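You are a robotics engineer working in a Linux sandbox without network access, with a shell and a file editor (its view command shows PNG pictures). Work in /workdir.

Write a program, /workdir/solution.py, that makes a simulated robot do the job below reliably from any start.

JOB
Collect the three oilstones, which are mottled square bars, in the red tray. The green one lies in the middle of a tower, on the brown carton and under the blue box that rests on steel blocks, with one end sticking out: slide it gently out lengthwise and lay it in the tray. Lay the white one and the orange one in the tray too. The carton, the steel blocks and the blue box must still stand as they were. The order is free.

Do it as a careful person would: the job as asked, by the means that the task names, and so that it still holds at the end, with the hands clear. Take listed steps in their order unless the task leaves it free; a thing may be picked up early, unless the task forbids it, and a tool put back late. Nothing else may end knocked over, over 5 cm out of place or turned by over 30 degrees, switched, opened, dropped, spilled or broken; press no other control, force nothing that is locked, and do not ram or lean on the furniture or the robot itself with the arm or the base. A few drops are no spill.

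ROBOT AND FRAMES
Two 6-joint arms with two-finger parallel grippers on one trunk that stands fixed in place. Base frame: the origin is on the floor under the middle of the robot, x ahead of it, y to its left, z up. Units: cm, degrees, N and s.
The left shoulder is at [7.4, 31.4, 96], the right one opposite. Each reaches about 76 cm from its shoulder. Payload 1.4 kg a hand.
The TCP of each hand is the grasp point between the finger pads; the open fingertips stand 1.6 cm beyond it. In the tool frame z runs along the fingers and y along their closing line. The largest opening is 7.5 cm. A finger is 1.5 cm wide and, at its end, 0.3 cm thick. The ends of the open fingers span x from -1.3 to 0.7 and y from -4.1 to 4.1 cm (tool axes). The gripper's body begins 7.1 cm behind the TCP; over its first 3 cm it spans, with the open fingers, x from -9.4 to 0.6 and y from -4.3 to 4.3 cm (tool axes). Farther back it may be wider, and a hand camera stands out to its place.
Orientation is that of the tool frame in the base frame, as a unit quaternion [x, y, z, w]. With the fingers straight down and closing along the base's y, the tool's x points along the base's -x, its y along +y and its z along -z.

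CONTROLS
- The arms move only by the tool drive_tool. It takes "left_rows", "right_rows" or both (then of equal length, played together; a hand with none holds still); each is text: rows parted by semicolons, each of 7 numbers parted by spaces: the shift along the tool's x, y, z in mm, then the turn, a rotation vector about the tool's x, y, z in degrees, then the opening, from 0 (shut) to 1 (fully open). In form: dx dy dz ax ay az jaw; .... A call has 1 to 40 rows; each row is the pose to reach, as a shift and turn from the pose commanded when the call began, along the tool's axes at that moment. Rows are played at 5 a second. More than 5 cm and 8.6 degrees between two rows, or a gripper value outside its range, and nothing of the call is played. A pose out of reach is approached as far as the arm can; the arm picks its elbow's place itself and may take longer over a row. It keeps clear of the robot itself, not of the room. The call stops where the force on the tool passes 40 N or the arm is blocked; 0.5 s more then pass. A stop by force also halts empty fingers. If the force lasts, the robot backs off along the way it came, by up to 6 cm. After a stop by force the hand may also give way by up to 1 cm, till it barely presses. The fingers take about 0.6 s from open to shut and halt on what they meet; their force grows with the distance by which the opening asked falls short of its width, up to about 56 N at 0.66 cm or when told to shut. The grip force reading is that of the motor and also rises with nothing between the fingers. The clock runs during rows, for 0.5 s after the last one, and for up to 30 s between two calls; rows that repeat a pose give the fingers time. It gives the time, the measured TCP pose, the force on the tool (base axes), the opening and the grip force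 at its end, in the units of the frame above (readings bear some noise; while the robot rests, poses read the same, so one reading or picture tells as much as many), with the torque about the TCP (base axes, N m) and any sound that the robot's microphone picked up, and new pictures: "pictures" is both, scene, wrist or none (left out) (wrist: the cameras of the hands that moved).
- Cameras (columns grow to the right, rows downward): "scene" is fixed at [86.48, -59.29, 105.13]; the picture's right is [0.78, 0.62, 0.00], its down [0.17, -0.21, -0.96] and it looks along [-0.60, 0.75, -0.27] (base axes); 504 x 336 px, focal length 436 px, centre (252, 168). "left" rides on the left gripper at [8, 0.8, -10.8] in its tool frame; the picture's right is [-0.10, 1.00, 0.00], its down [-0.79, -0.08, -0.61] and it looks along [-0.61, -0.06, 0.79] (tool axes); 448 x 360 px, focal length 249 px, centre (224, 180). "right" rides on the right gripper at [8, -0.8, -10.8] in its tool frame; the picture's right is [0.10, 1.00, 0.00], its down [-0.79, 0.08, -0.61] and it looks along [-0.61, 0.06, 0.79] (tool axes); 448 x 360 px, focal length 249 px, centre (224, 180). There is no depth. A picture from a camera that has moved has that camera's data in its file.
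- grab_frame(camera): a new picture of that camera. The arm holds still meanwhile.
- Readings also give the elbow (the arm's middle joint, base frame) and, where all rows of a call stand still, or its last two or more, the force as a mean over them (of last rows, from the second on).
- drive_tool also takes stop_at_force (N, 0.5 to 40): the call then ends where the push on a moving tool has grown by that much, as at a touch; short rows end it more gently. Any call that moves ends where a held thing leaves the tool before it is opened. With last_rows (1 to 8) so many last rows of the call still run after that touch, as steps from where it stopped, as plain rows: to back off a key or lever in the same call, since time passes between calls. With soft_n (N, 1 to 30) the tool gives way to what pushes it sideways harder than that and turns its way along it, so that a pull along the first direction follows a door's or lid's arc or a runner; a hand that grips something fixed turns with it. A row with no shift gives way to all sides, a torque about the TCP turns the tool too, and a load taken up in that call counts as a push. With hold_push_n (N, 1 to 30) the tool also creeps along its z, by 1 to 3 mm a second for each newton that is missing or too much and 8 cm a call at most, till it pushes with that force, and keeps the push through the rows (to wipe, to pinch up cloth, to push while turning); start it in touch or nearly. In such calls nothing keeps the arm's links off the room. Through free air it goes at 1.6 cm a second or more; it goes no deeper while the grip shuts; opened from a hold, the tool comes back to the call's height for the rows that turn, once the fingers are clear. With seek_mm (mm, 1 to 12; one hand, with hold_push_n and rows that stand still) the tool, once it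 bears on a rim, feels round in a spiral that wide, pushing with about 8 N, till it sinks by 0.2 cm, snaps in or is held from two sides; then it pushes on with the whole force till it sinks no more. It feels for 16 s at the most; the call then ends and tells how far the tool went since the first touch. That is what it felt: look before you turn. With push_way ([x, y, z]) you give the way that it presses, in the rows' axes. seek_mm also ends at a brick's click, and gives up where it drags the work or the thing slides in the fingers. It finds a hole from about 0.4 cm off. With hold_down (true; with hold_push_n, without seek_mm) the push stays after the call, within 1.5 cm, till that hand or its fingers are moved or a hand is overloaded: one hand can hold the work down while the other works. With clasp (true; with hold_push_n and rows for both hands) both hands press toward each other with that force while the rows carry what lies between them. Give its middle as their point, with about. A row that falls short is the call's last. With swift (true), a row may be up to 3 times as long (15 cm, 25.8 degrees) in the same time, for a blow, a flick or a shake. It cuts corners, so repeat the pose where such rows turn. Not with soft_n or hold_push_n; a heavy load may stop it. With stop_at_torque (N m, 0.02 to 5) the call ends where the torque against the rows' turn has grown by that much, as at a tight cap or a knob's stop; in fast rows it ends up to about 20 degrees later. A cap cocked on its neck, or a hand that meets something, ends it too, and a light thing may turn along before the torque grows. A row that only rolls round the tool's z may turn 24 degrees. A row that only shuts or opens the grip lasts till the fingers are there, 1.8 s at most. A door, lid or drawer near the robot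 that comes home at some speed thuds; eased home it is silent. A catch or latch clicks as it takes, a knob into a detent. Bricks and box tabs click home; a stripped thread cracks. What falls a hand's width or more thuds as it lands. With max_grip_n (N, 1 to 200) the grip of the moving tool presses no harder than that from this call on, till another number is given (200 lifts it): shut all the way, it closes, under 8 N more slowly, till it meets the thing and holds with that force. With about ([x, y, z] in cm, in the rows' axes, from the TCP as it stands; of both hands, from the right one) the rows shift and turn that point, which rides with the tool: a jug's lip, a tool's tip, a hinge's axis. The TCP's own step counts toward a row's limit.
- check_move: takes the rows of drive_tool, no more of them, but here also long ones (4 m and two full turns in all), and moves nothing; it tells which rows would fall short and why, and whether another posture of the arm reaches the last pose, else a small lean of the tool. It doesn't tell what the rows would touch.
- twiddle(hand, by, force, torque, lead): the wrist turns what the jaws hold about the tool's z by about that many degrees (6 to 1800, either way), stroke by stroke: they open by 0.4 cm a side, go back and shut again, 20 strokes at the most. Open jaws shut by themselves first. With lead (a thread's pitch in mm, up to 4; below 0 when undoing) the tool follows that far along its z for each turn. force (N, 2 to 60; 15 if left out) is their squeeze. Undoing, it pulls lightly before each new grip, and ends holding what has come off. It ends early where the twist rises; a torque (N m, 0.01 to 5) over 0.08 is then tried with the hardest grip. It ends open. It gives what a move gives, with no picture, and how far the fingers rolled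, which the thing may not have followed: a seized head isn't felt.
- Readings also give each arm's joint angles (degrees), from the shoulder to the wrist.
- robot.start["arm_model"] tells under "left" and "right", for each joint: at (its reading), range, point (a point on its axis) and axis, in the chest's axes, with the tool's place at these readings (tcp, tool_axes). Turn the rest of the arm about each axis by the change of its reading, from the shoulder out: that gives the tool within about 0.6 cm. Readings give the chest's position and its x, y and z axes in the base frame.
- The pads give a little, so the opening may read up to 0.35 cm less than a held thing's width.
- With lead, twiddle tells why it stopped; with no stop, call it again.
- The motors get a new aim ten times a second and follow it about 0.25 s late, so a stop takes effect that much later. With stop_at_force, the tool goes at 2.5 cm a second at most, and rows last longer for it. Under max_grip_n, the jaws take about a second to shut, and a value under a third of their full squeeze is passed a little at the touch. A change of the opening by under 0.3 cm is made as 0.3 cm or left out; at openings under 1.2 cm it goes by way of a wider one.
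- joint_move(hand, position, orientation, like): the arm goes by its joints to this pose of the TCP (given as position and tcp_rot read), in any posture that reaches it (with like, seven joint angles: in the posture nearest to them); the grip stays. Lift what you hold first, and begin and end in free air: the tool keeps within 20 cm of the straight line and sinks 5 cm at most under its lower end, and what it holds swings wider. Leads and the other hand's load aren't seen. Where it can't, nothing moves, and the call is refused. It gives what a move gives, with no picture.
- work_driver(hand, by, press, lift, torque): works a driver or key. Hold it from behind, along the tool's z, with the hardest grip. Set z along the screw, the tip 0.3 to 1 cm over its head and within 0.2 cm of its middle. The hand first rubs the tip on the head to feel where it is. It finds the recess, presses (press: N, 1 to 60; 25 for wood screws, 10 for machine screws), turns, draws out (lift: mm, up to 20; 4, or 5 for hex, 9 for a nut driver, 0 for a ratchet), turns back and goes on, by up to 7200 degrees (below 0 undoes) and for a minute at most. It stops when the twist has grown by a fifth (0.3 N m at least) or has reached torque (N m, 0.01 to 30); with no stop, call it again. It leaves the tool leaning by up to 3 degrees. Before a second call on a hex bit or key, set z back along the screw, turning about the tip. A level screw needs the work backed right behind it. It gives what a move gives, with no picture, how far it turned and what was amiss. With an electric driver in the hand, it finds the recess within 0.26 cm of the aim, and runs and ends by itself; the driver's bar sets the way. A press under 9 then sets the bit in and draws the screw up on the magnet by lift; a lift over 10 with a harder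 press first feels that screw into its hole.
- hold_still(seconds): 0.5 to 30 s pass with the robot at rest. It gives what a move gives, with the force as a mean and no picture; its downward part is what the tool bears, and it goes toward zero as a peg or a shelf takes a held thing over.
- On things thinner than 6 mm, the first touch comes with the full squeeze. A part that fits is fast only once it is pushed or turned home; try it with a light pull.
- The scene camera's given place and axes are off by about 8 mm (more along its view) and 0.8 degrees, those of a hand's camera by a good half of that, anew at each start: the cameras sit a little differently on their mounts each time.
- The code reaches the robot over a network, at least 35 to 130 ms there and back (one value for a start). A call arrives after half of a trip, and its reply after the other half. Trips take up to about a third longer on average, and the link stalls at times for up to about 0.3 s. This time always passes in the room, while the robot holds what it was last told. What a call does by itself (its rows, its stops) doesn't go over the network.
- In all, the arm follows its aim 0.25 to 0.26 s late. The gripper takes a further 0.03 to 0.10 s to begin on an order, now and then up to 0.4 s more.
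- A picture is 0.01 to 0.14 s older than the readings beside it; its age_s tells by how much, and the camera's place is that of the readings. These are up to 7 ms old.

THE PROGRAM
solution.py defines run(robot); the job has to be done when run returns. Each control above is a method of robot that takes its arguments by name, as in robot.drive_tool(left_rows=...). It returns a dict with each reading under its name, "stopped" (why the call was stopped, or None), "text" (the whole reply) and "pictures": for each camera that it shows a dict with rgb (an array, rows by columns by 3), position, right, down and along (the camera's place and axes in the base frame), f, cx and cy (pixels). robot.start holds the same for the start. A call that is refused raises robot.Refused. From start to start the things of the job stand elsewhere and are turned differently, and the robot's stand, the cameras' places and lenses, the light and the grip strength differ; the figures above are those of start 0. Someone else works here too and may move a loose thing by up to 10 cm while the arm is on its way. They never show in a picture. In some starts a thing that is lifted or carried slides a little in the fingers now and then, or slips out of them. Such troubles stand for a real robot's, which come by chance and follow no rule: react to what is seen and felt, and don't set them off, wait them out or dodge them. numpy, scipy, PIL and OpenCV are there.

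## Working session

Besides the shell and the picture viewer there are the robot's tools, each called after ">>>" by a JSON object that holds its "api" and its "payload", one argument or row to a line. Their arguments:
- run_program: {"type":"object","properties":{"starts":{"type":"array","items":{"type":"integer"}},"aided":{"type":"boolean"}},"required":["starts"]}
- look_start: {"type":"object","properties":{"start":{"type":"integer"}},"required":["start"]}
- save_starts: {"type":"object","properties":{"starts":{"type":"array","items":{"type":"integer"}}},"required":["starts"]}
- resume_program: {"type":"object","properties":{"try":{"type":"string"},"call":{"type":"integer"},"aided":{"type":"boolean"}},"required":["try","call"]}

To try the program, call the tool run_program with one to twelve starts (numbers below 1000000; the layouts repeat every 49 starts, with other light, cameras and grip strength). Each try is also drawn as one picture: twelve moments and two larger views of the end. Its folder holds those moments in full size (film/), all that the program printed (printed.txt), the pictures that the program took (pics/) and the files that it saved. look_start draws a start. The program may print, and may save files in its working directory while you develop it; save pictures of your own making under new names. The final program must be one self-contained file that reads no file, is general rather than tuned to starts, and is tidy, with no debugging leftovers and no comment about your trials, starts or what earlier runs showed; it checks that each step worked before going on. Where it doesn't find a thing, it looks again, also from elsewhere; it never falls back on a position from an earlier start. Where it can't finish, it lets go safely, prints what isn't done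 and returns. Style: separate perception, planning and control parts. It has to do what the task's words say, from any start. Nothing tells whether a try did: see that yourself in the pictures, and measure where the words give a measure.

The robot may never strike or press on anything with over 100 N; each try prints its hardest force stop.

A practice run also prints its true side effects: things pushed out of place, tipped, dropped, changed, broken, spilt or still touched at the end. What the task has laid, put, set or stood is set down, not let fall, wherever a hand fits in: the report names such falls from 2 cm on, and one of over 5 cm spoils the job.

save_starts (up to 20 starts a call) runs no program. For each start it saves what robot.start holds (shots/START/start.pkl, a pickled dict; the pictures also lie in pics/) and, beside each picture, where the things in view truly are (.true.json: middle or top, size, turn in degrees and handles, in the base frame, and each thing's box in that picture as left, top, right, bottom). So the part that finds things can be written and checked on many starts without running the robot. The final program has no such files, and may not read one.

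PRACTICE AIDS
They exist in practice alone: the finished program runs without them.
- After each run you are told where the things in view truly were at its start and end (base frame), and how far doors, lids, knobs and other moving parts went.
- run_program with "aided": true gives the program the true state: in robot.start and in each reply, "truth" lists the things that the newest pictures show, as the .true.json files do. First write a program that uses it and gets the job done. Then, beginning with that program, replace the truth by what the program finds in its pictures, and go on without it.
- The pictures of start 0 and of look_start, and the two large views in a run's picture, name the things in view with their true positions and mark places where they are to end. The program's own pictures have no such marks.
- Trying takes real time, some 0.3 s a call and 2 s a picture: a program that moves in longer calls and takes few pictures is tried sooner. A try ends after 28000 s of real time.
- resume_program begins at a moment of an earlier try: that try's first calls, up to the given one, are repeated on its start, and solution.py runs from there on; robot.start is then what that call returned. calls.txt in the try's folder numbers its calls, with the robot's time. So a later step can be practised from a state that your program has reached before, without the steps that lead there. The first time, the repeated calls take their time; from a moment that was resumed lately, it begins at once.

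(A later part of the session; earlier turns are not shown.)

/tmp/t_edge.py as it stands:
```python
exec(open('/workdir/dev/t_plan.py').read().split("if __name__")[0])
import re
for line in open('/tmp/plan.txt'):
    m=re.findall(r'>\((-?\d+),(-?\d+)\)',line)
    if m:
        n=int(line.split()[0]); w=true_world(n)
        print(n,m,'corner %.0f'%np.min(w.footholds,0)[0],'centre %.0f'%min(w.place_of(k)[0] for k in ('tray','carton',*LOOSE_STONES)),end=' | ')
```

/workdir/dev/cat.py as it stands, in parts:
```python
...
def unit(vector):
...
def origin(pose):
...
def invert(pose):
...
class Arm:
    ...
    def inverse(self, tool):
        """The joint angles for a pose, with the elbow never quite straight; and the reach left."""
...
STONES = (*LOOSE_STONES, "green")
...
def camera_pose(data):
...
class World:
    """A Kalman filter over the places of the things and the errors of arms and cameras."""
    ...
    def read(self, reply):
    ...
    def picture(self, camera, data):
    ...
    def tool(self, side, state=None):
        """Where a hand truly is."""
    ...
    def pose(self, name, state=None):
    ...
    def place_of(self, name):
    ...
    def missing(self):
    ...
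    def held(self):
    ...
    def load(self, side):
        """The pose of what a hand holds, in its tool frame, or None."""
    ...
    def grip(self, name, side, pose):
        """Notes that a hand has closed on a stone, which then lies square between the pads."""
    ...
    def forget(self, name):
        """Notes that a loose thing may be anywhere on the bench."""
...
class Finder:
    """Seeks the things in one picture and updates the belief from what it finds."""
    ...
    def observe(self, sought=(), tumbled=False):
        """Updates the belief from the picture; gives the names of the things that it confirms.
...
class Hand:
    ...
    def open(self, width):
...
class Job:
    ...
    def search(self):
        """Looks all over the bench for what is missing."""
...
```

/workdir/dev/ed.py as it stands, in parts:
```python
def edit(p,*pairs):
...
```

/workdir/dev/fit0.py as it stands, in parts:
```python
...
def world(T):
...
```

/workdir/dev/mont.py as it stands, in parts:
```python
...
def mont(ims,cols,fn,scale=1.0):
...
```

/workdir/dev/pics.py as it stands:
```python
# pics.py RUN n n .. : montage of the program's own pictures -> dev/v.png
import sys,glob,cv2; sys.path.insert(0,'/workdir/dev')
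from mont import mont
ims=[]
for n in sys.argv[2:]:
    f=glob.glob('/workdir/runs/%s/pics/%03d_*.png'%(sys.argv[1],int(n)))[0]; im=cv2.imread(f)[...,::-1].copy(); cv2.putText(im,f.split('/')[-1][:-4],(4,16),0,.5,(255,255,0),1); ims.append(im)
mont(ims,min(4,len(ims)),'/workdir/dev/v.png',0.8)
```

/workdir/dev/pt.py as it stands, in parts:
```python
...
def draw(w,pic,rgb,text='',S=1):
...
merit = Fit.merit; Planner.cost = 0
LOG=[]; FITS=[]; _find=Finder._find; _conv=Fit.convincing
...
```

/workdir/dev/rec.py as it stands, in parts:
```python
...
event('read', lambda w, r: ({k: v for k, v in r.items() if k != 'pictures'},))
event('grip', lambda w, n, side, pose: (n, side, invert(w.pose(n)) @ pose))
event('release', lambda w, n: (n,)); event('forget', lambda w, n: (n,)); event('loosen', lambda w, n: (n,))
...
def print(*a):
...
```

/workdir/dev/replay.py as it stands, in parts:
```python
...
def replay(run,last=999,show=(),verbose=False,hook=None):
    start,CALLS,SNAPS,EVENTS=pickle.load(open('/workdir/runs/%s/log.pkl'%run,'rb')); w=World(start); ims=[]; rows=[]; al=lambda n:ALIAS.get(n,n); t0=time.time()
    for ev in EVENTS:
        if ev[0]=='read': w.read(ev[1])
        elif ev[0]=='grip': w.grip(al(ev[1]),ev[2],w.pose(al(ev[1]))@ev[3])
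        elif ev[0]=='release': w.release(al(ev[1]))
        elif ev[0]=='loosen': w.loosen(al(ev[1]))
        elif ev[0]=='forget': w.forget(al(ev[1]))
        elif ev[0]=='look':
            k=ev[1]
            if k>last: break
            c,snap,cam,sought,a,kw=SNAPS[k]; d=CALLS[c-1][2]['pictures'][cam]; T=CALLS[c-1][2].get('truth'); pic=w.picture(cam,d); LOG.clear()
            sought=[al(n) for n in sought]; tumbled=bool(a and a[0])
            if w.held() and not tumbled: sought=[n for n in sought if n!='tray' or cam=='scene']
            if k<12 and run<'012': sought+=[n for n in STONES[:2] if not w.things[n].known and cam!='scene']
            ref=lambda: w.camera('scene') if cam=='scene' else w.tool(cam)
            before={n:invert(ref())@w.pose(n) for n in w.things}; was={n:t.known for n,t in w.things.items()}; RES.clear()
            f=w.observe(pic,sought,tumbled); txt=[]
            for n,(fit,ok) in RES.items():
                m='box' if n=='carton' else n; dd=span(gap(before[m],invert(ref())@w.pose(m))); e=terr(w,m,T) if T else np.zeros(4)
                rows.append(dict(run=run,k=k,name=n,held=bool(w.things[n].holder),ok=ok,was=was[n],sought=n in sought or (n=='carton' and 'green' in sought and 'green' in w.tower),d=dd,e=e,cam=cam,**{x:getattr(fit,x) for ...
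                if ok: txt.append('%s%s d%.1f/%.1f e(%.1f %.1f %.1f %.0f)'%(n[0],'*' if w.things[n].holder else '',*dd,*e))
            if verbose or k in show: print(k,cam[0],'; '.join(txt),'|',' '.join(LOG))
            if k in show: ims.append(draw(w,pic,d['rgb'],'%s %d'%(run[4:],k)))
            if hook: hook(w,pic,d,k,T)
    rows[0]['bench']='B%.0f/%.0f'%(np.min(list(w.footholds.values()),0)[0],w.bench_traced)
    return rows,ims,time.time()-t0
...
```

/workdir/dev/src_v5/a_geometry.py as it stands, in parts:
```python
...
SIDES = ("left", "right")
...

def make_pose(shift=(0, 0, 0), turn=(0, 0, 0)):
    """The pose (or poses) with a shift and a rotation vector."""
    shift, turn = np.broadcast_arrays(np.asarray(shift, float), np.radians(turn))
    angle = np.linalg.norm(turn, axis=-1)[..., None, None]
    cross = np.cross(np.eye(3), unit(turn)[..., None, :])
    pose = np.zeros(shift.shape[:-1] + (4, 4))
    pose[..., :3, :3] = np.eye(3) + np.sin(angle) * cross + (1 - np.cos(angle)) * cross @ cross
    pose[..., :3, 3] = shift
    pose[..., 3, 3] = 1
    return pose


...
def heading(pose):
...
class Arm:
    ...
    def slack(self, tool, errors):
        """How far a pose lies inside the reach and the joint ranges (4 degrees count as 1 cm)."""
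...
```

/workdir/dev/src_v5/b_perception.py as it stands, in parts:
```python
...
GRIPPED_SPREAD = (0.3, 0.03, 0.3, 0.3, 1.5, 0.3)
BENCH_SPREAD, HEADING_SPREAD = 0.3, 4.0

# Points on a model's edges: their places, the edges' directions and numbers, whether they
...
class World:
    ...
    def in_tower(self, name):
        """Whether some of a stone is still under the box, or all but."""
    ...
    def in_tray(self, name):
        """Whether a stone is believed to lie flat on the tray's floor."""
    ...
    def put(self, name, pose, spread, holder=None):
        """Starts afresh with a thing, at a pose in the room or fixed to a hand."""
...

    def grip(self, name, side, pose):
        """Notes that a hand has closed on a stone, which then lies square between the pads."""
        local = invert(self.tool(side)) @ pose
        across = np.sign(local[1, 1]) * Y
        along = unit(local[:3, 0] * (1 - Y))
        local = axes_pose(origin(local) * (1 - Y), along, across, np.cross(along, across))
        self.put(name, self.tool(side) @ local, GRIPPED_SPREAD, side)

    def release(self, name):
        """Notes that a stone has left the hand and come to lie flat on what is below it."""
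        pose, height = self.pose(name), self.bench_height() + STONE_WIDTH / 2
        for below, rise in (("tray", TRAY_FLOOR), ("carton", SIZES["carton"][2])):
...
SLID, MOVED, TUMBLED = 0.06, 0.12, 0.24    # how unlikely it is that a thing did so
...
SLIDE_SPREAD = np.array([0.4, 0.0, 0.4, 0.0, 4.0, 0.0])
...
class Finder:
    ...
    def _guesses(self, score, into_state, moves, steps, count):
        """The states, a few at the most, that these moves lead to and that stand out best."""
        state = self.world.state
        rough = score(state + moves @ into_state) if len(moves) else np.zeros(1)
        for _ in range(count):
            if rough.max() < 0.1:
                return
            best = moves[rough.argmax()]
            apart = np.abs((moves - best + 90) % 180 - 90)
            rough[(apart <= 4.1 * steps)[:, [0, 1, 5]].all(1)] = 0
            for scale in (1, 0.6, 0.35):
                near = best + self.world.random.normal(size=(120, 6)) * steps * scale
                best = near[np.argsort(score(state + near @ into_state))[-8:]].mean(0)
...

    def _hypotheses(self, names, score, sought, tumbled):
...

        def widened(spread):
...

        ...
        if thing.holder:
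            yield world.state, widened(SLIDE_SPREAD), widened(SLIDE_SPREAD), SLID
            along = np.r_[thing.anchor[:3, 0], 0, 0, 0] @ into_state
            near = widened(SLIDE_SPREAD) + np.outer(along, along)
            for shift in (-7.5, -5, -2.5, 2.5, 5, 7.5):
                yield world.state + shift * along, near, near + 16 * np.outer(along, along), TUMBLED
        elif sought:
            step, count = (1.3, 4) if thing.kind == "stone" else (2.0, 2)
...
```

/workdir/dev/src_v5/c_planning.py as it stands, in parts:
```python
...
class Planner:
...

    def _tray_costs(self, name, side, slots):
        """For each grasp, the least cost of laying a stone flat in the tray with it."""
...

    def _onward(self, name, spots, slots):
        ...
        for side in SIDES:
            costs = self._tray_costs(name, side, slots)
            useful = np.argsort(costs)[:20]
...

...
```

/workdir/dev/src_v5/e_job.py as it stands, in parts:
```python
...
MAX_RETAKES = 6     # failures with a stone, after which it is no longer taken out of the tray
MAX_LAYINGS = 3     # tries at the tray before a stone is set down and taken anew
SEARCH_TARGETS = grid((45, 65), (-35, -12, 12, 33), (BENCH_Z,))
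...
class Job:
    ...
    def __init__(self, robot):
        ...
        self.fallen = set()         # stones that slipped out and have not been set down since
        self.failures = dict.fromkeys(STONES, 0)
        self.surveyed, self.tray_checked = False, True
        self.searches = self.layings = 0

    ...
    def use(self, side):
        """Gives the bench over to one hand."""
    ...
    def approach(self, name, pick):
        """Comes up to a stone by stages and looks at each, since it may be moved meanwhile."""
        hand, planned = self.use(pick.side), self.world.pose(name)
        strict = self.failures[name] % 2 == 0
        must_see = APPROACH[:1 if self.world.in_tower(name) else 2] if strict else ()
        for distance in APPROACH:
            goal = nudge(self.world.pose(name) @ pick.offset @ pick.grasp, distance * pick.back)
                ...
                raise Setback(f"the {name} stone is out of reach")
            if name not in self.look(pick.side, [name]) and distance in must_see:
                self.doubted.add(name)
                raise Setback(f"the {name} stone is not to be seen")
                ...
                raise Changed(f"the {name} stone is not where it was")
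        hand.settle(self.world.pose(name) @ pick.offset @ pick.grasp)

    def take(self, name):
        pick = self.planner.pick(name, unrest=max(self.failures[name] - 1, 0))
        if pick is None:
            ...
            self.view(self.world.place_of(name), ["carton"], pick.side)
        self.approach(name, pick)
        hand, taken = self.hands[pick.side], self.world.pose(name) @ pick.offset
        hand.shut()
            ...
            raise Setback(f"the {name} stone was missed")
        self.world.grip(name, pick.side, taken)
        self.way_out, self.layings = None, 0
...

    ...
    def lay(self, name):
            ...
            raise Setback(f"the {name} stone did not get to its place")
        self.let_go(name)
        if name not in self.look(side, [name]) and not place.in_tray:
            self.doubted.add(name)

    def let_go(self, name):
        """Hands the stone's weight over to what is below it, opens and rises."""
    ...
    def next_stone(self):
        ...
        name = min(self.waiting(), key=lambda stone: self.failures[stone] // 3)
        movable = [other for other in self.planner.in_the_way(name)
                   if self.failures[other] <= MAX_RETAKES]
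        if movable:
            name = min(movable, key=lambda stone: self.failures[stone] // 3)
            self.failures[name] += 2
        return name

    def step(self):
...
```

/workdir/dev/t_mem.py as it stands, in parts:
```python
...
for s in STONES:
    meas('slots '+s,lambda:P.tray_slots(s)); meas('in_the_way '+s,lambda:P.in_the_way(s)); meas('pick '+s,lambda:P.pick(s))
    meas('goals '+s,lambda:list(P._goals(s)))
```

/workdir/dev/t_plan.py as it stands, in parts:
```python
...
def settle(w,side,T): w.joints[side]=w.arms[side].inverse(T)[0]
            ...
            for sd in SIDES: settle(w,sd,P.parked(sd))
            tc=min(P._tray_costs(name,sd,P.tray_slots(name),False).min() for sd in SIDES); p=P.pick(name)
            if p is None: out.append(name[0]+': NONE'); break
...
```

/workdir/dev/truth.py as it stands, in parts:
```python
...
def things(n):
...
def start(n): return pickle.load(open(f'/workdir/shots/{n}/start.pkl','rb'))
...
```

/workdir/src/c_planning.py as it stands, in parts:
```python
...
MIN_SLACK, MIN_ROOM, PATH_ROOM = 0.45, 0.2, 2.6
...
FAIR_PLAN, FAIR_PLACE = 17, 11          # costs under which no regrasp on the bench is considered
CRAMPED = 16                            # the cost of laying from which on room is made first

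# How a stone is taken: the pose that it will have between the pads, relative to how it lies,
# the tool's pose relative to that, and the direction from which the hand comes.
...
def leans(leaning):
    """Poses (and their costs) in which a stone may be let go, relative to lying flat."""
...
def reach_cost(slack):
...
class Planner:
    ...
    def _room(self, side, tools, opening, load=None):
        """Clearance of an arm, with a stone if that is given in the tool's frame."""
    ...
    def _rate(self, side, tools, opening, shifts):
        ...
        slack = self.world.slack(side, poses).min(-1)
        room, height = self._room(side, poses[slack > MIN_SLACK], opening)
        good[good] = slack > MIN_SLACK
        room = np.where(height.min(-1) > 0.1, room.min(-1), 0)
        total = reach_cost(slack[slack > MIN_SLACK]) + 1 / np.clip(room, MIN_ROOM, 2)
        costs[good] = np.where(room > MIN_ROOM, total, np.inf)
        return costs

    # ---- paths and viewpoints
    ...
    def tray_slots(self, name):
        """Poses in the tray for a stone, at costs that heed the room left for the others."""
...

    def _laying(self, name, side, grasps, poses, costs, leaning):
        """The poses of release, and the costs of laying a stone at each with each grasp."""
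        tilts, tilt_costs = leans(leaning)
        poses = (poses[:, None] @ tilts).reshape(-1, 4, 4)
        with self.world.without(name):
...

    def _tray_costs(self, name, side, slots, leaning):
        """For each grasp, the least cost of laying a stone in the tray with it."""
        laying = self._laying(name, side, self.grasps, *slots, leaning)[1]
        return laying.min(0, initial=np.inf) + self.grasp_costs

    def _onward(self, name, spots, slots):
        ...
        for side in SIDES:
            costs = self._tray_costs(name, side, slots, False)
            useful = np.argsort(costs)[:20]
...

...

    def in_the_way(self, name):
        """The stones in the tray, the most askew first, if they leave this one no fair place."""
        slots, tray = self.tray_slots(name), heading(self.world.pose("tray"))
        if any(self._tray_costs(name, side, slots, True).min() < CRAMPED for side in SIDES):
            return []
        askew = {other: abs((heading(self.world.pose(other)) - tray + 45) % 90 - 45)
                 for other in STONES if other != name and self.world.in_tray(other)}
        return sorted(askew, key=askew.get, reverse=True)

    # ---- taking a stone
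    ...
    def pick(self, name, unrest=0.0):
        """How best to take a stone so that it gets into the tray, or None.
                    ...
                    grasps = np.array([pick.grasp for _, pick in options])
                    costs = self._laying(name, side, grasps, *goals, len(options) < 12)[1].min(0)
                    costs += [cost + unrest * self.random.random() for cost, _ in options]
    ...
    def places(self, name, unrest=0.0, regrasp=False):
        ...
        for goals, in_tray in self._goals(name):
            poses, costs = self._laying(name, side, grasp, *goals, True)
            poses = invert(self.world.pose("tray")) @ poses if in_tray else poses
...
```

View /workdir/dev/v.png

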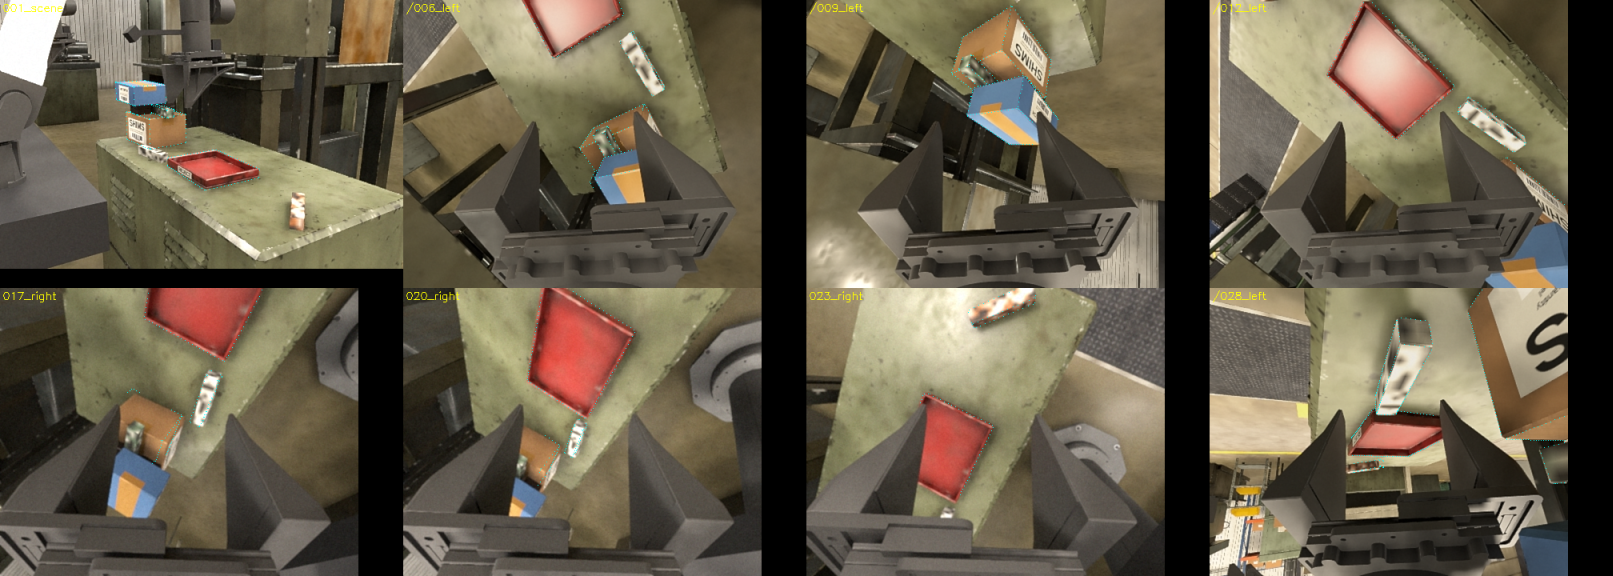

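```bash
cd /workdir && cat > /tmp/t.py <<'EOF'
exec(open('/workdir/dev/pt.py').read())
import json
from PIL import Image
run='022_start102'; st=pickle.load(open('/workdir/shots/102/start.pkl','rb')); w=World(st)
for n in (115,130,132,135,142,145,148):
    f=glob.glob('/workdir/runs/%s/pics/%03d*.json'%(run,n))[0]; d=json.load(open(f)); tool=camera_pose(d)@invert(w.told_mounts['right'])
    print(n,'tcp',origin(tool),'x',tool[:3,0],'z',tool[:3,2],'centre~',origin(tool)+5.4*unit(tool[:3,0]*[1,1,0]),w.arms['right'].inverse(tool)[0])
# the bench edge from the scene picture and wrist pictures
def hit(d,px,z=71):
    C=camera_pose(d); r=C[:3,:3]@np.r_[(np.array(px)-[d['cx'],d['cy']])/d['f'],1]; return origin(C)+r*(z-C[2,3])/r[2]
d=json.load(open(glob.glob('/workdir/runs/%s/pics/135*.json'%run)[0])); print('135 edge',[hit(d,np.array(p)/.8) for p in ((1120-1075,222),(1300-1075,62),(1365-1075,10))],'tray corner',hit(d,np.array((1320-1075,131))/.8,73.4))
d=json.load(open(glob.glob('/workdir/runs/%s/pics/148*.json'%run)[0])); print('148 edge',[hit(d,np.array(p)/.8) for p in ((789-717,400-288),(950-717,296-288))],'tray corner',hit(d,np.array((936-717,343-288))/.8,73.4))
EOF
python3 /tmp/t.py; cat dev/t_edge.py | head -30
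```

```text
115 tcp [58.18 19.17 82.38] x [-0.19  0.98 -0.08] z [ 0.98  0.19 -0.02] centre~ [57.17 24.48 82.38] [ 48.75  84.08  57.47 -50.13 128.06  86.03]
130 tcp [57.28  7.38 81.71] x [-0.19  0.98 -0.08] z [ 0.98  0.19 -0.03] centre~ [56.25 12.69 81.71] [ 39.95  70.75  93.71 -72.78 119.11  86.31]
132 tcp [ 47.09 -30.07  78.29] x [-0.28  0.92  0.26] z [-0.08  0.25 -0.97] centre~ [ 45.52 -24.9   78.29] [-10.74  52.26  78.91  55.95  76.66  61.49]
135 tcp [ 41.53 -19.61  78.38] x [-0.69  0.68  0.25] z [-0.17  0.18 -0.97] centre~ [ 37.71 -15.79  78.38] [ 5.98 47.03 88.55 53.28 78.41 50.07]
142 tcp [ 41.35 -19.13  78.46] x [-0.69  0.67  0.26] z [-0.18  0.2  -0.96] centre~ [ 37.47 -15.38  78.46] [ 6.45 47.13 88.47 53.49 77.64 49.66]
145 tcp [ 39.62 -33.26  95.53] x [-0.87  0.47  0.14] z [ 0.13  0.5  -0.85] centre~ [ 34.88 -30.68  95.53] [-21.27  25.38  86.06  72.5   58.82   8.44]
148 tcp [ 39.24 -22.65  94.68] x [-0.8   0.6  -0.06] z [ 0.15  0.09 -0.99] centre~ [ 34.93 -19.4   94.68] [ 5.47 13.8  96.69 60.72 85.9  42.58]
135 edge [array([ 41.43, -41.35,  71.  ]), array([ 40.59, -13.01,  71.  ]), array([40.76, -6.36, 71.  ])] tray corner [ 46.35 -15.39  73.4 ]
148 edge [array([ 40.51, -42.53,  71.  ]), array([ 41.68, -10.66,  71.  ])] tray corner [ 45.57 -15.39  73.4 ]
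exec(open('/workdir/dev/pt.py').read())
ims=[]
for n in map(int,sys.argv[1:]):
    s=start(n); w=World(s); d=s['pictures']['scene']; pic=Picture('scene',d)
    xs=np.arange(90,20,-1/3); ys=np.arange(60,-60,-1/2.5); P=grid(xs,ys,(71,)); loc=carry(invert(w.camera('scene')),P); px=pic.project(loc).reshape(len(xs),len(ys),2)
    im=sample(d['rgb'],px)
    for x in range(30,90,10): cv2.putText(im,str(x),(0,(90-x)*3),0,.3,(255,255,0),1)
    cv2.putText(im,str(n),(20,12),0,.45,(255,255,0),1); ims.append(im)
mont(ims,5,'/workdir/dev/v.png')
```

```bash
cd /workdir && cat > /tmp/t.py <<'EOF'
exec(open('/workdir/dev/pt.py').read())
import json
from PIL import Image
run='022_start102'; st=pickle.load(open('/workdir/shots/102/start.pkl','rb')); w=World(st); ims=[]
def look(n,sought,show=False,op=None):
    f=glob.glob('/workdir/runs/%s/pics/%03d*.json'%(run,n))[0]; d=json.load(open(f)); d['rgb']=np.array(Image.open(f[:-4]+'png').convert('RGB')); cam=f[:-5].split('_')[-1]; LOG.clear()
    if op: w.opening[cam]=op
    pic=w.picture(cam,d); Finder(w,pic).observe(sought)
    if show:
        print(n,' '.join(LOG),'load',None if w.load('right') is None else origin(w.load('right')),'green',w.place_of('green'),'tray',w.place_of('tray')); ims.append(draw(w,pic,d['rgb'],str(n)))
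        if w.held():
            for f in FITS: print('    m%.2f seen%.2f out%.0f steep%.1f su%.0f pen%.2f merit%.2f ok%d'%(f.match,f.seen,f.outline,f.steep,f.surprise,f.penalty,f.merit(w.things['green']),_conv(f,w.things['green'])),origin(invert(w.tool('right',f.state))@w.pose('green',f.state))) if f.match>.4 else None
look(1,['carton','tray'])
for n in (6,9,12,17,20,23): look(n,['carton','tray']+w.missing())
for s in STONES[:2]: w.forget(s)
look(96,['carton'])
for n in (100,102,105): look(n,['green'],n==105)
w.grip('green','right',w.pose('green'))
for n in (115,130,132,133,135): look(n,[],True,2.45)
mont(ims,3,'/workdir/dev/v.png',.9)
EOF
OMP_NUM_THREADS=1 OPENBLAS_NUM_THREADS=1 python3 /tmp/t.py
```

```text
105 c 0.49/0.00/0.6/4 load None green [59.01 24.9  82.53] tray [56.3  -6.43 72.48]
115 c 0.33/0.00/0.2/1 g+ 0.69/0.18/0.5/9 load [ 5.28 -0.07  2.03] green [59.32 24.76 82.99] tray [56.34 -6.42 72.5 ]
    m0.54 seen0.45 out305 steep0.0 su5 pen0.00 merit0.25 ok0 [ 5.35 -0.05  1.75]
    m0.66 seen0.45 out302 steep0.0 su9 pen0.00 merit0.55 ok0 [ 5.37 -0.07  1.9 ]
    m0.57 seen0.45 out296 steep0.0 su4 pen0.06 merit0.25 ok0 [ 5.32 -0.05  1.69]
    m0.69 seen0.46 out306 steep0.0 su9 pen0.06 merit0.60 ok1 [ 5.28 -0.07  2.03]
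    m0.42 seen0.36 out146 steep0.0 su2 pen0.24 merit-0.31 ok0 [-1.86 -0.04  0.4 ]
    m0.58 seen0.49 out322 steep0.0 su5 pen0.24 merit0.14 ok0 [ 0.63 -0.05  0.98]
    m0.68 seen0.50 out327 steep0.0 su8 pen0.24 merit0.41 ok1 [ 0.66 -0.07  1.25]
    m0.61 seen0.44 out303 steep0.0 su5 pen0.24 merit0.21 ok0 [ 3.03 -0.05  1.23]
    m0.68 seen0.51 out340 steep0.0 su8 pen0.24 merit0.41 ok1 [ 0.91 -0.06  1.2 ]
    m0.42 seen0.43 out304 steep0.0 su4 pen0.24 merit-0.36 ok0 [ 7.65 -0.04  2.52]
    m0.60 seen0.46 out309 steep0.0 su9 pen0.24 merit0.14 ok0 [ 6.83 -0.06  2.22]
    m0.42 seen0.20 out57 steep0.0 su0 pen0.24 merit-0.28 ok0 [12.81 -0.    3.09]
130 t 0.71/0.00/0.2/5 g 0.75/-0.06/0.4/0 load [ 5.25 -0.06  2.1 ] green [58.63 13.13 82.07] tray [56.58 -6.57 72.53]
    m0.75 seen0.45 out298 steep0.0 su0 pen0.00 merit0.85 ok1 [ 5.25 -0.06  2.1 ]
    m0.75 seen0.45 out298 steep0.0 su0 pen0.00 merit0.86 ok1 [ 5.25 -0.06  2.1 ]
    m0.74 seen0.46 out297 steep0.0 su0 pen0.06 merit0.78 ok1 [ 5.24 -0.06  2.11]
    m0.68 seen0.45 out311 steep0.0 su3 pen0.06 merit0.59 ok1 [ 4.64 -0.06  1.94]
    m0.51 seen0.36 out144 steep0.0 su1 pen0.24 merit-0.12 ok0 [-1.92 -0.04  0.64]
    m0.51 seen0.36 out145 steep0.0 su1 pen0.24 merit-0.12 ok0 [-1.94 -0.04  0.65]
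    m0.77 seen0.46 out301 steep0.0 su1 pen0.24 merit0.68 ok1 [ 1.13 -0.05  1.32]
    m0.57 seen0.50 out317 steep0.0 su1 pen0.24 merit0.11 ok0 [ 0.52 -0.05  1.15]
    m0.75 seen0.47 out297 steep0.0 su1 pen0.24 merit0.61 ok1 [ 3.02 -0.06  1.73]
    m0.71 seen0.45 out305 steep0.0 su1 pen0.24 merit0.51 ok1 [ 4.77 -0.06  2.13]
    m0.61 seen0.42 out295 steep0.0 su0 pen0.24 merit0.20 ok0 [ 7.86 -0.07  2.49]
    m0.60 seen0.44 out299 steep0.0 su1 pen0.24 merit0.18 ok0 [ 7.1  -0.06  2.35]
    m0.63 seen0.26 out189 steep0.0 su0 pen0.24 merit0.16 ok0 [10.11 -0.07  2.86]
132 g+ 0.57/0.43/0.4/0 load [ 5.42 -0.06  1.82] green [ 46.44 -25.08  78.35] tray [56.57 -6.57 72.53]
    m0.54 seen0.45 out298 steep1.0 su0 pen0.00 merit0.26 ok1 [ 5.25 -0.06  2.11]
    m0.54 seen0.45 out298 steep1.0 su0 pen0.00 merit0.27 ok1 [ 5.25 -0.06  2.11]
    m0.56 seen0.45 out297 steep1.0 su0 pen0.06 merit0.26 ok1 [ 5.38 -0.06  1.9 ]
    m0.57 seen0.44 out306 steep1.0 su0 pen0.06 merit0.30 ok1 [ 5.42 -0.06  1.82]
    m0.42 seen0.41 out286 steep1.0 su0 pen0.24 merit-0.32 ok0 [ 8.1  -0.07  2.46]
    m0.42 seen0.42 out284 steep1.0 su0 pen0.24 merit-0.33 ok0 [ 7.99 -0.06  2.45]
    m0.45 seen0.25 out186 steep1.0 su0 pen0.24 merit-0.23 ok1 [10.02 -0.06  2.96]
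133 g 0.60/0.45/0.5/0 load [ 5.45 -0.06  1.8 ] green [ 46.43 -25.08  78.39] tray [56.57 -6.57 72.53]
    m0.60 seen0.45 out308 steep1.0 su0 pen0.00 merit0.44 ok1 [ 5.45 -0.06  1.8 ]
    m0.60 seen0.45 out308 steep1.0 su0 pen0.00 merit0.45 ok1 [ 5.45 -0.06  1.8 ]
    m0.61 seen0.45 out310 steep1.0 su0 pen0.06 merit0.40 ok1 [ 5.48 -0.06  1.76]
    m0.61 seen0.45 out310 steep1.0 su0 pen0.06 merit0.40 ok1 [ 5.48 -0.06  1.76]
    m0.40 seen0.44 out306 steep1.0 su0 pen0.24 merit-0.38 ok0 [ 4.5  -0.06  1.49]
    m0.44 seen0.40 out282 steep1.0 su0 pen0.24 merit-0.27 ok0 [ 8.12 -0.06  2.39]
    m0.45 seen0.44 out307 steep1.0 su0 pen0.24 merit-0.25 ok0 [ 6.8  -0.06  2.07]
    m0.47 seen0.25 out187 steep1.0 su0 pen0.24 merit-0.20 ok1 [10.1  -0.06  2.83]
    m0.44 seen0.40 out282 steep1.0 su0 pen0.24 merit-0.26 ok0 [ 8.13 -0.06  2.41]
135 t 0.58/0.69/0.4/3 g 0.66/0.36/0.5/0 load [ 5.45 -0.06  1.75] green [ 38.39 -15.81  78.39] tray [56.81 -6.48 72.49]
    m0.66 seen0.45 out308 steep1.0 su0 pen0.00 merit0.61 ok1 [ 5.45 -0.06  1.75]
    m0.66 seen0.45 out308 steep1.0 su0 pen0.00 merit0.61 ok1 [ 5.45 -0.06  1.74]
    m0.66 seen0.44 out300 steep1.0 su0 pen0.06 merit0.53 ok1 [ 5.51 -0.06  1.58]
    m0.66 seen0.44 out300 steep1.0 su0 pen0.06 merit0.54 ok1 [ 5.51 -0.06  1.58]
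    m0.52 seen0.44 out303 steep1.0 su1 pen0.24 merit-0.03 ok1 [ 3.4  -0.06  1.23]
    m0.52 seen0.44 out303 steep1.0 su0 pen0.24 merit-0.03 ok1 [ 4.44 -0.06  1.4 ]
    m0.52 seen0.44 out305 steep1.0 su0 pen0.24 merit-0.03 ok1 [ 3.87 -0.06  1.3 ]
    m0.51 seen0.40 out282 steep1.0 su0 pen0.24 merit-0.08 ok1 [ 8.23 -0.06  2.25]
    m0.51 seen0.40 out282 steep1.0 su0 pen0.24 merit-0.07 ok1 [ 8.23 -0.06  2.24]
    m0.53 seen0.25 out190 steep1.0 su0 pen0.24 merit-0.05 ok1 [10.09 -0.05  2.82]
    m0.52 seen0.41 out293 steep1.0 su0 pen0.24 merit-0.05 ok1 [ 8.06 -0.06  2.22]
```

View /workdir/dev/v.png

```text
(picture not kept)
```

```bash
cd /workdir
python3 - <<'EOF'
import glob,re
for f in sorted(glob.glob('/workdir/runs/0[12]*/notes.txt')):
    if f.split('/')[3]<'015': continue
    L=[l for l in open(f) if re.search('LOOK|SHUT',l)]
    for i,l in enumerate(L):
        m=re.search(r'(\w)\* (d\S+ ?(e\([^)]*\))?)',l)
        if m and re.search(r' %s\+\+'%m[1],l):
            j=max(k for k in range(i) if 'SHUT' in L[k])
            print(f.split('/')[3],l.split()[1],m[0],re.search(r' %s\+\+ \S+'%m[1],l)[0],'| looks since shut',i-j,'| before:',[ (re.findall(r'!?%s\+* \d\S+'%m[1],L[k].split('|')[-1]) or ['-'])[0] for k in (j-2,j-1)])
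EOF
python3 dev/pics.py 022_start105 $(ls runs/022_start105/pics/*.png | sed 's/.*\///;s/_.*//' | awk 'NR>=36 && NR<=43' | sed 's/^0*//')
```

```text
016_start17 LOOK#17 s* d0.3/0.2 e(0.4 -0.1 -0.1 0)  s++ 0.78/0.48/0.4/1 | looks since shut 1 | before: ['s 0.70/0.56/1.0/4', 's+ 0.74/0.48/1.0/1']
018_start34 LOOK#24 s* d2.1/2.9 e(1.9 -1.0 0.7 -0)  s++ 0.64/0.14/0.8/2 | looks since shut 1 | before: ['s 0.76/0.39/0.9/1', 's 0.80/0.19/0.9/0']
018_start34 LOOK#57 g* d0.8/4.3 e(-0.2 -0.9 0.6 -2)  g++ 0.67/0.50/0.5/1 | looks since shut 4 | before: ['-', '-']
021_start45 LOOK#27 g* d1.6/1.6 e(-0.6 0.3 0.5 0)  g++ 0.75/0.59/0.5/1 | looks since shut 3 | before: ['-', '-']
```

View /workdir/dev/v.png

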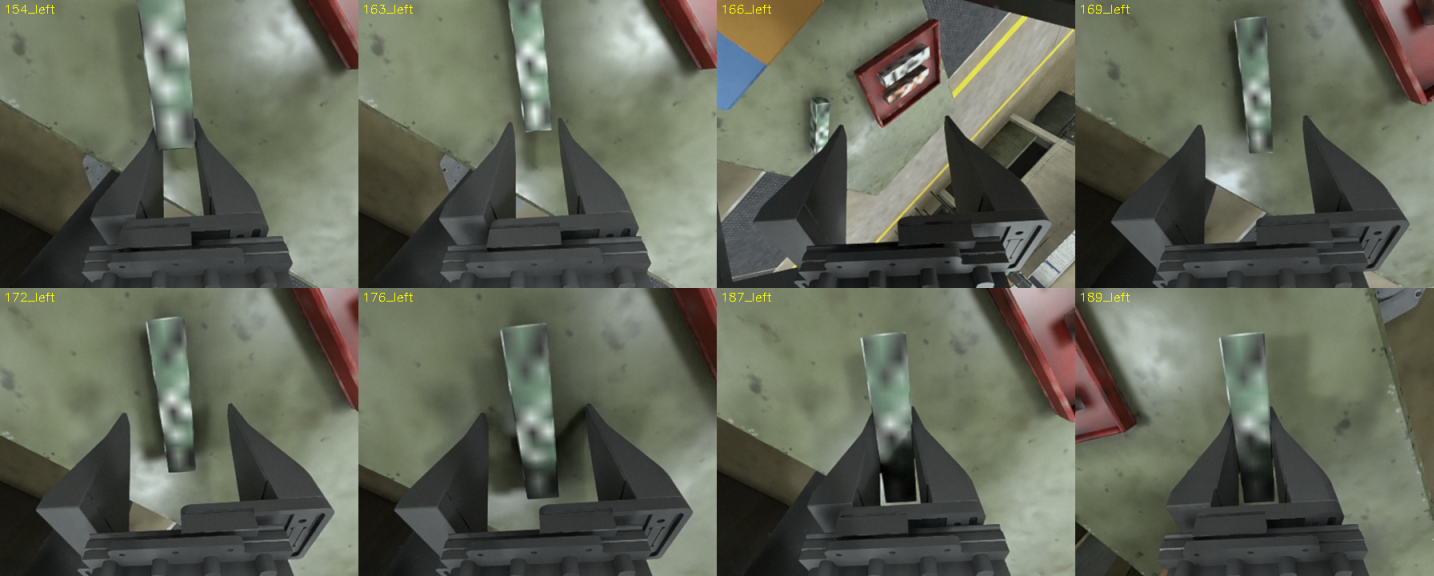

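```bash
cd /workdir && python3 - <<'EOF'
import sys; sys.path.insert(0,'dev')
from ed import edit
edit('src/a_geometry.py',
('''def make_pose(shift''','''def by_parts(function, rows, size):
    """Applies a function to many rows, so many at a time, to spare memory."""
    return np.concatenate([function(part) for part in np.array_split(rows, len(rows) // size + 1)])


def make_pose(shift'''))
edit('src/b_perception.py',
('''    def grip(self, name, side, pose):
        """Notes that a hand has closed on a stone, which then lies square between the pads."""
''','''    def grip(self, name, side, pose, seen):
        """Notes that a hand has closed on a stone, which then lies square between the pads.

        Unless it was seen from close by, its place along its length is in doubt."""
'''),
('''        self.put(name, self.tool(side) @ local, GRIPPED_SPREAD, side)
''','''        self.put(name, self.tool(side) @ local, GRIPPED_SPREAD, side)
        if not seen:
            doubt, slot = UNSEEN_SPREAD * np.r_[along, 0, 0, 0], self.slots[name]
            self.cov[slot, slot] += np.outer(doubt, doubt)
'''),
('BENCH_SPREAD, HEADING_SPREAD = 0.3, 4.0\n','BENCH_SPREAD, HEADING_SPREAD, UNSEEN_SPREAD = 0.3, 4.0, 3.0\n'),
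('''            yield world.state, widened(SLIDE_SPREAD), widened(SLIDE_SPREAD), SLID
            along = np.r_[thing.anchor[:3, 0], 0, 0, 0] @ into_state
            near = widened(SLIDE_SPREAD) + np.outer(along, along)
            for shift in (-7.5, -5, -2.5, 2.5, 5, 7.5):
                yield world.state + shift * along, near, near + 16 * np.outer(along, along), TUMBLED
''','''            slid, along = widened(SLIDE_SPREAD), np.r_[thing.anchor[:3, 0], 0, 0, 0] @ into_state
            yield world.state, slid, slid, SLID
            for shift in np.sqrt(along @ slid @ along) * np.array([-2.4, -1.6, -0.8, 0.8, 1.6, 2.4]):
                yield world.state + shift * along, slid, slid, TUMBLED
'''),
('''        rough = score(state + moves @ into_state) if len(moves) else np.zeros(1)
        for _ in range(count):
''','''        if not len(moves):
            return
        rough = by_parts(lambda part: score(state + part @ into_state), moves, 3000)
        for _ in range(count):
'''))
edit('src/c_planning.py',
('''        room, height = self._room(side, poses[slack > MIN_SLACK], opening)
        good[good] = slack > MIN_SLACK
        room = np.where(height.min(-1) > 0.1, room.min(-1), 0)
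        total = reach_cost(slack[slack > MIN_SLACK]) + 1 / np.clip(room, MIN_ROOM, 2)
''','''        good[good] = slack > MIN_SLACK
        room, height = by_parts(lambda part: np.min(self._room(side, part, opening), -1).T,
                                poses[slack > MIN_SLACK], 500).T
        room = np.where(height > 0.1, room, 0)
        total = reach_cost(slack[slack > MIN_SLACK]) + 1 / np.clip(room, MIN_ROOM, 2)
'''),
('''    def _laying(self, name, side, grasps, poses, costs, leaning):
        """The poses of release, and the costs of laying a stone at each with each grasp."""
        tilts, tilt_costs = leans(leaning)
''','''    def _laying(self, name, side, grasps, poses, costs):
        """The poses of release, and the costs of laying a stone at each with each grasp."""
        tilts, tilt_costs = leans(len(poses) * len(grasps) < FEW_CHOICES)
'''),
('''    def _tray_costs(self, name, side, slots, leaning):''','''    def _tray_costs(self, name, side, slots):'''),
('self.grasps, *slots, leaning)[1]','self.grasps, *slots)[1]'),
('self._tray_costs(name, side, slots, False)','self._tray_costs(name, side, slots)'),
('*goals, len(options) < 12)[1].min(0)','*goals)[1].min(0)'),
('self._laying(name, side, grasp, *goals, True)','self._laying(name, side, grasp, *goals)'),
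('''    def in_the_way(self, name):
        """The stones in the tray, the most askew first, if they leave this one no fair place."""
        slots, tray = self.tray_slots(name), heading(self.world.pose("tray"))
        if any(self._tray_costs(name, side, slots, True).min() < CRAMPED for side in SIDES):
            return []
        askew = {other: abs((heading(self.world.pose(other)) - tray + 45) % 90 - 45)
                 for other in STONES if other != name and self.world.in_tray(other)}
        return sorted(askew, key=askew.get, reverse=True)
''','''    def cramped(self, name):
        """Whether the tray has no fair place for a stone."""
        slots = self.tray_slots(name)
        return all(self._tray_costs(name, side, slots).min() > CRAMPED for side in SIDES)

    def askew(self, name):
        """By how much a stone is turned from the tray's walls."""
        return abs((heading(invert(self.world.pose("tray")) @ self.world.pose(name)) + 45) % 90 - 45)
'''),
('''CRAMPED = 16                            # the cost of laying from which on room is made first
''','''CRAMPED = 16                            # the cost of laying from which on room is made first
FEW_CHOICES = 4000                      # of place and grasp: with fewer, leaning poses count too
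'''))
edit('src/e_job.py',
('''MAX_LAYINGS = 3 ''','''MAX_REGRASPS = 2    # of a stone on the bench, after which room is made for it in the tray
MAX_LAYINGS = 3 '''),
('''        self.failures = dict.fromkeys(STONES, 0)
''','''        self.failures = dict.fromkeys(STONES, 0)
        self.regrasps = dict.fromkeys(STONES, 0)
'''),
('''        """Comes up to a stone by stages and looks at each, since it may be moved meanwhile."""
        hand, planned = self.use(pick.side), self.world.pose(name)
''','''        """Comes up to a stone by stages and looks at each, since it may be moved meanwhile.

        Gives whether the stone was seen from close by."""
        hand, planned, sightings = self.use(pick.side), self.world.pose(name), []
'''),
('''            if name not in self.look(pick.side, [name]) and distance in must_see:
''','''            sightings.append(name in self.look(pick.side, [name]))
            if not sightings[-1] and distance in must_see:
'''),
('''        hand.settle(self.world.pose(name) @ pick.offset @ pick.grasp)

''','''        hand.settle(self.world.pose(name) @ pick.offset @ pick.grasp)
        return any(sightings[1:])

'''),
('''        self.approach(name, pick)
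''','''        seen = self.approach(name, pick) or self.world.in_tower(name)
'''),
('self.world.grip(name, pick.side, taken)','self.world.grip(name, pick.side, taken, seen)'),
('''        self.let_go(name)
        if name not in''','''        self.let_go(name)
        self.regrasps[name] += not place.in_tray
        if name not in'''),
('''        movable = [other for other in self.planner.in_the_way(name)
                   if self.failures[other] <= MAX_RETAKES]
        if movable:
            name = min(movable, key=lambda stone: self.failures[stone] // 3)
            self.failures[name] += 2
        return name
''','''        movable = [other for other in STONES if other != name and self.world.in_tray(other)
                   and self.failures[other] <= MAX_RETAKES]
        if movable and (self.regrasps[name] > MAX_REGRASPS or self.planner.cramped(name)):
            self.regrasps[name] = min(self.regrasps[name], MAX_REGRASPS)
            movable.sort(key=self.planner.askew, reverse=True)
            name = min(movable, key=lambda stone: self.failures[stone] // 2)
            self.failures[name] += 2
        return name
'''))
EOF
sed -i 's/P.tray_slots(name),False)/P.tray_slots(name))/' dev/t_plan.py
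sed -i "s/event('grip', lambda w, n, side, pose: (n, side, invert(w.pose(n)) @ pose))/event('grip', lambda w, n, side, pose, seen: (n, side, invert(w.pose(n)) @ pose, seen))/" dev/rec.py
sed -i "s/w.grip(al(ev\[1\]),ev\[2\],w.pose(al(ev\[1\]))@ev\[3\])/w.grip(al(ev[1]),ev[2],w.pose(al(ev[1]))@ev[3],(*ev[4:],True)[0])/" dev/replay.py
sed -i "s/meas('in_the_way '+s,lambda:P.in_the_way(s))/meas('cramped '+s,lambda:P.cramped(s))/" dev/t_mem.py
cat dev/t_plan.py; cat dev/plan_all.sh; OMP_NUM_THREADS=1 OPENBLAS_NUM_THREADS=1 python3 dev/t_mem.py 022_start109
```

```text
exec(open('/workdir/dev/pt.py').read())
from feas import layout
def true_world(n):
    st,tr=layout(n); w=World(start(n))
    for k in w.tower: w.state[w.slots[k]][:2]=st[0][0]-[0.5,-4.1]-WORKSPACE.mean(0); w.things[k].known=True
    for k,(c,y) in zip(LOOSE_STONES,st[1:]): w.put(k,make_pose(np.r_[c,72.25],y*UP),np.zeros(6))
    w.put('tray',make_pose(np.r_[tr[0],72.2],tr[1]*UP),np.zeros(6))
    w.footholds={k:w.place_of(k)[:2] for k in ('carton','tray',*LOOSE_STONES)}
    w.bench_traced=44.0; return w
def desc(p):
    g=p.grasp; tilt=np.degrees(np.arcsin(-g[2,0])); s=origin(g)[0]*np.sign(g[0,0]); r=Rotation.from_matrix(p.offset[:3,:3]).as_euler('ZYX',degrees=True); r[0]=(r[0]+90)%180-90
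    return '%s s%.1f t%.0f%s%s%s'%(p.side[0].upper(),s,tilt,' r%.0f'%r[2] if abs(r[2])>1 else '',' g%.0f'%r[0] if abs(r[0])>1 else '',' o%.0f'%p.opening if p.opening<7 else '')
def settle(w,side,T): w.joints[side]=w.arms[side].inverse(T)[0]
import os
ORDER={'g':('green',*LOOSE_STONES),'w':STONES}[os.environ.get('O','w')]
if __name__=='__main__':
 for n in map(int,sys.argv[1:]):
    w=true_world(n); P=Planner(w); out=[]; t0=time.time()
    for name in ORDER:
        for k in range(3):
            for sd in SIDES: settle(w,sd,P.parked(sd))
            tc=min(P._tray_costs(name,sd,P.tray_slots(name)).min() for sd in SIDES); p=P.pick(name)
            if p is None: out.append(name[0]+': NONE'); break
            c=tc; T=w.pose(name)@p.offset@p.grasp; w.opening[p.side]=p.opening
            r1=P.route(p.side,nudge(T,7*p.back))
            settle(w,p.side,T); tw=w.in_tower(name); way=P.way_off(name); w.put(name,T@invert(p.grasp),np.zeros(6),p.side); w.opening[p.side]=2.5
            settle(w,p.side,nudge(T,way*(PULL if tw else LIFT)))
            pl=P.places(name)
            if not pl: out.append(name[0]+': NOPLACE'); w.things[name].holder=None; w.things[name].known=False; break
            r2=P.route(p.side,P.tool_over(name,pl[0],LIFT)); q=w.pose("tray")@pl[0].pose if pl[0].in_tray else pl[0].pose; dz=origin(q)[2]-(72.75 if pl[0].in_tray else 72.25); lean=np.degrees(np.arccos(min(1,q[2,2])))
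            w.put(name,make_pose(np.r_[origin(q)[:2],72.75 if pl[0].in_tray else 72.25],heading(q)*UP),np.zeros(6))
            out.append('%s:%s>%s%s %.0f%s%s'%(name[0],desc(p),'T' if pl[0].in_tray else '(%.0f,%.0f)'%tuple(origin(q)[:2]),(' l%.0f'%lean if lean>1 else '')+(' d%.1f'%dz if dz>.7 else ''),c,' !R1' if r1 is None else '',' !R2' if r2 is None else ''))
            if pl[0].in_tray: break
    print(n,'ok ' if all(w.in_tray(k) for k in STONES) else 'BAD','%.0fs'%(time.time()-t0),' | '.join(out),flush=True)
#!/bin/bash
cd /workdir; export OMP_NUM_THREADS=1 OPENBLAS_NUM_THREADS=1
L="$@"; [ -z "$L" ] && L=$(seq 0 48); A=$(echo $L | tr ' ' '\n' | awk 'NR%2'); B=$(echo $L | tr ' ' '\n' | awk 'NR%2==0')
python3 dev/t_plan.py $A > /tmp/pa.txt 2>&1 & python3 dev/t_plan.py $B > /tmp/pb.txt 2>&1; wait; cat /tmp/pa.txt /tmp/pb.txt | sort -n > /tmp/plan.txt
/001_scene.json              1.5s peak 31 MB rss 122 MB
s/007_left.json              13.2s peak 29 MB rss 122 MB
s/010_left.json              10.4s peak 29 MB rss 122 MB
s/013_left.json              12.7s peak 29 MB rss 122 MB
/018_right.json              13.1s peak 29 MB rss 122 MB
/021_right.json              7.2s peak 29 MB rss 122 MB
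/024_right.json              8.2s peak 29 MB rss 122 MB
['second loose'] [array([46.2,  6.2, 72.1]), array([36.3, 21.4, 72.2]), array([57.5,  2. , 72.2]), array([41.4, 31.2, 82.2])]
slots first loose            0.2s peak 90 MB rss 187 MB
cramped first loose          1.6s peak 90 MB rss 192 MB
pick first loose             4.5s peak 92 MB rss 193 MB
goals first loose            2.4s peak 91 MB rss 193 MB
slots second loose           0.2s peak 91 MB rss 193 MB
cramped second loose         1.6s peak 91 MB rss 193 MB
pick second loose            4.0s peak 92 MB rss 193 MB
goals second loose           2.6s peak 91 MB rss 193 MB
slots green                  0.2s peak 91 MB rss 193 MB
cramped green                1.7s peak 91 MB rss 193 MB
pick green                   2.9s peak 91 MB rss 193 MB
goals green                  2.6s peak 91 MB rss 193 MB
```

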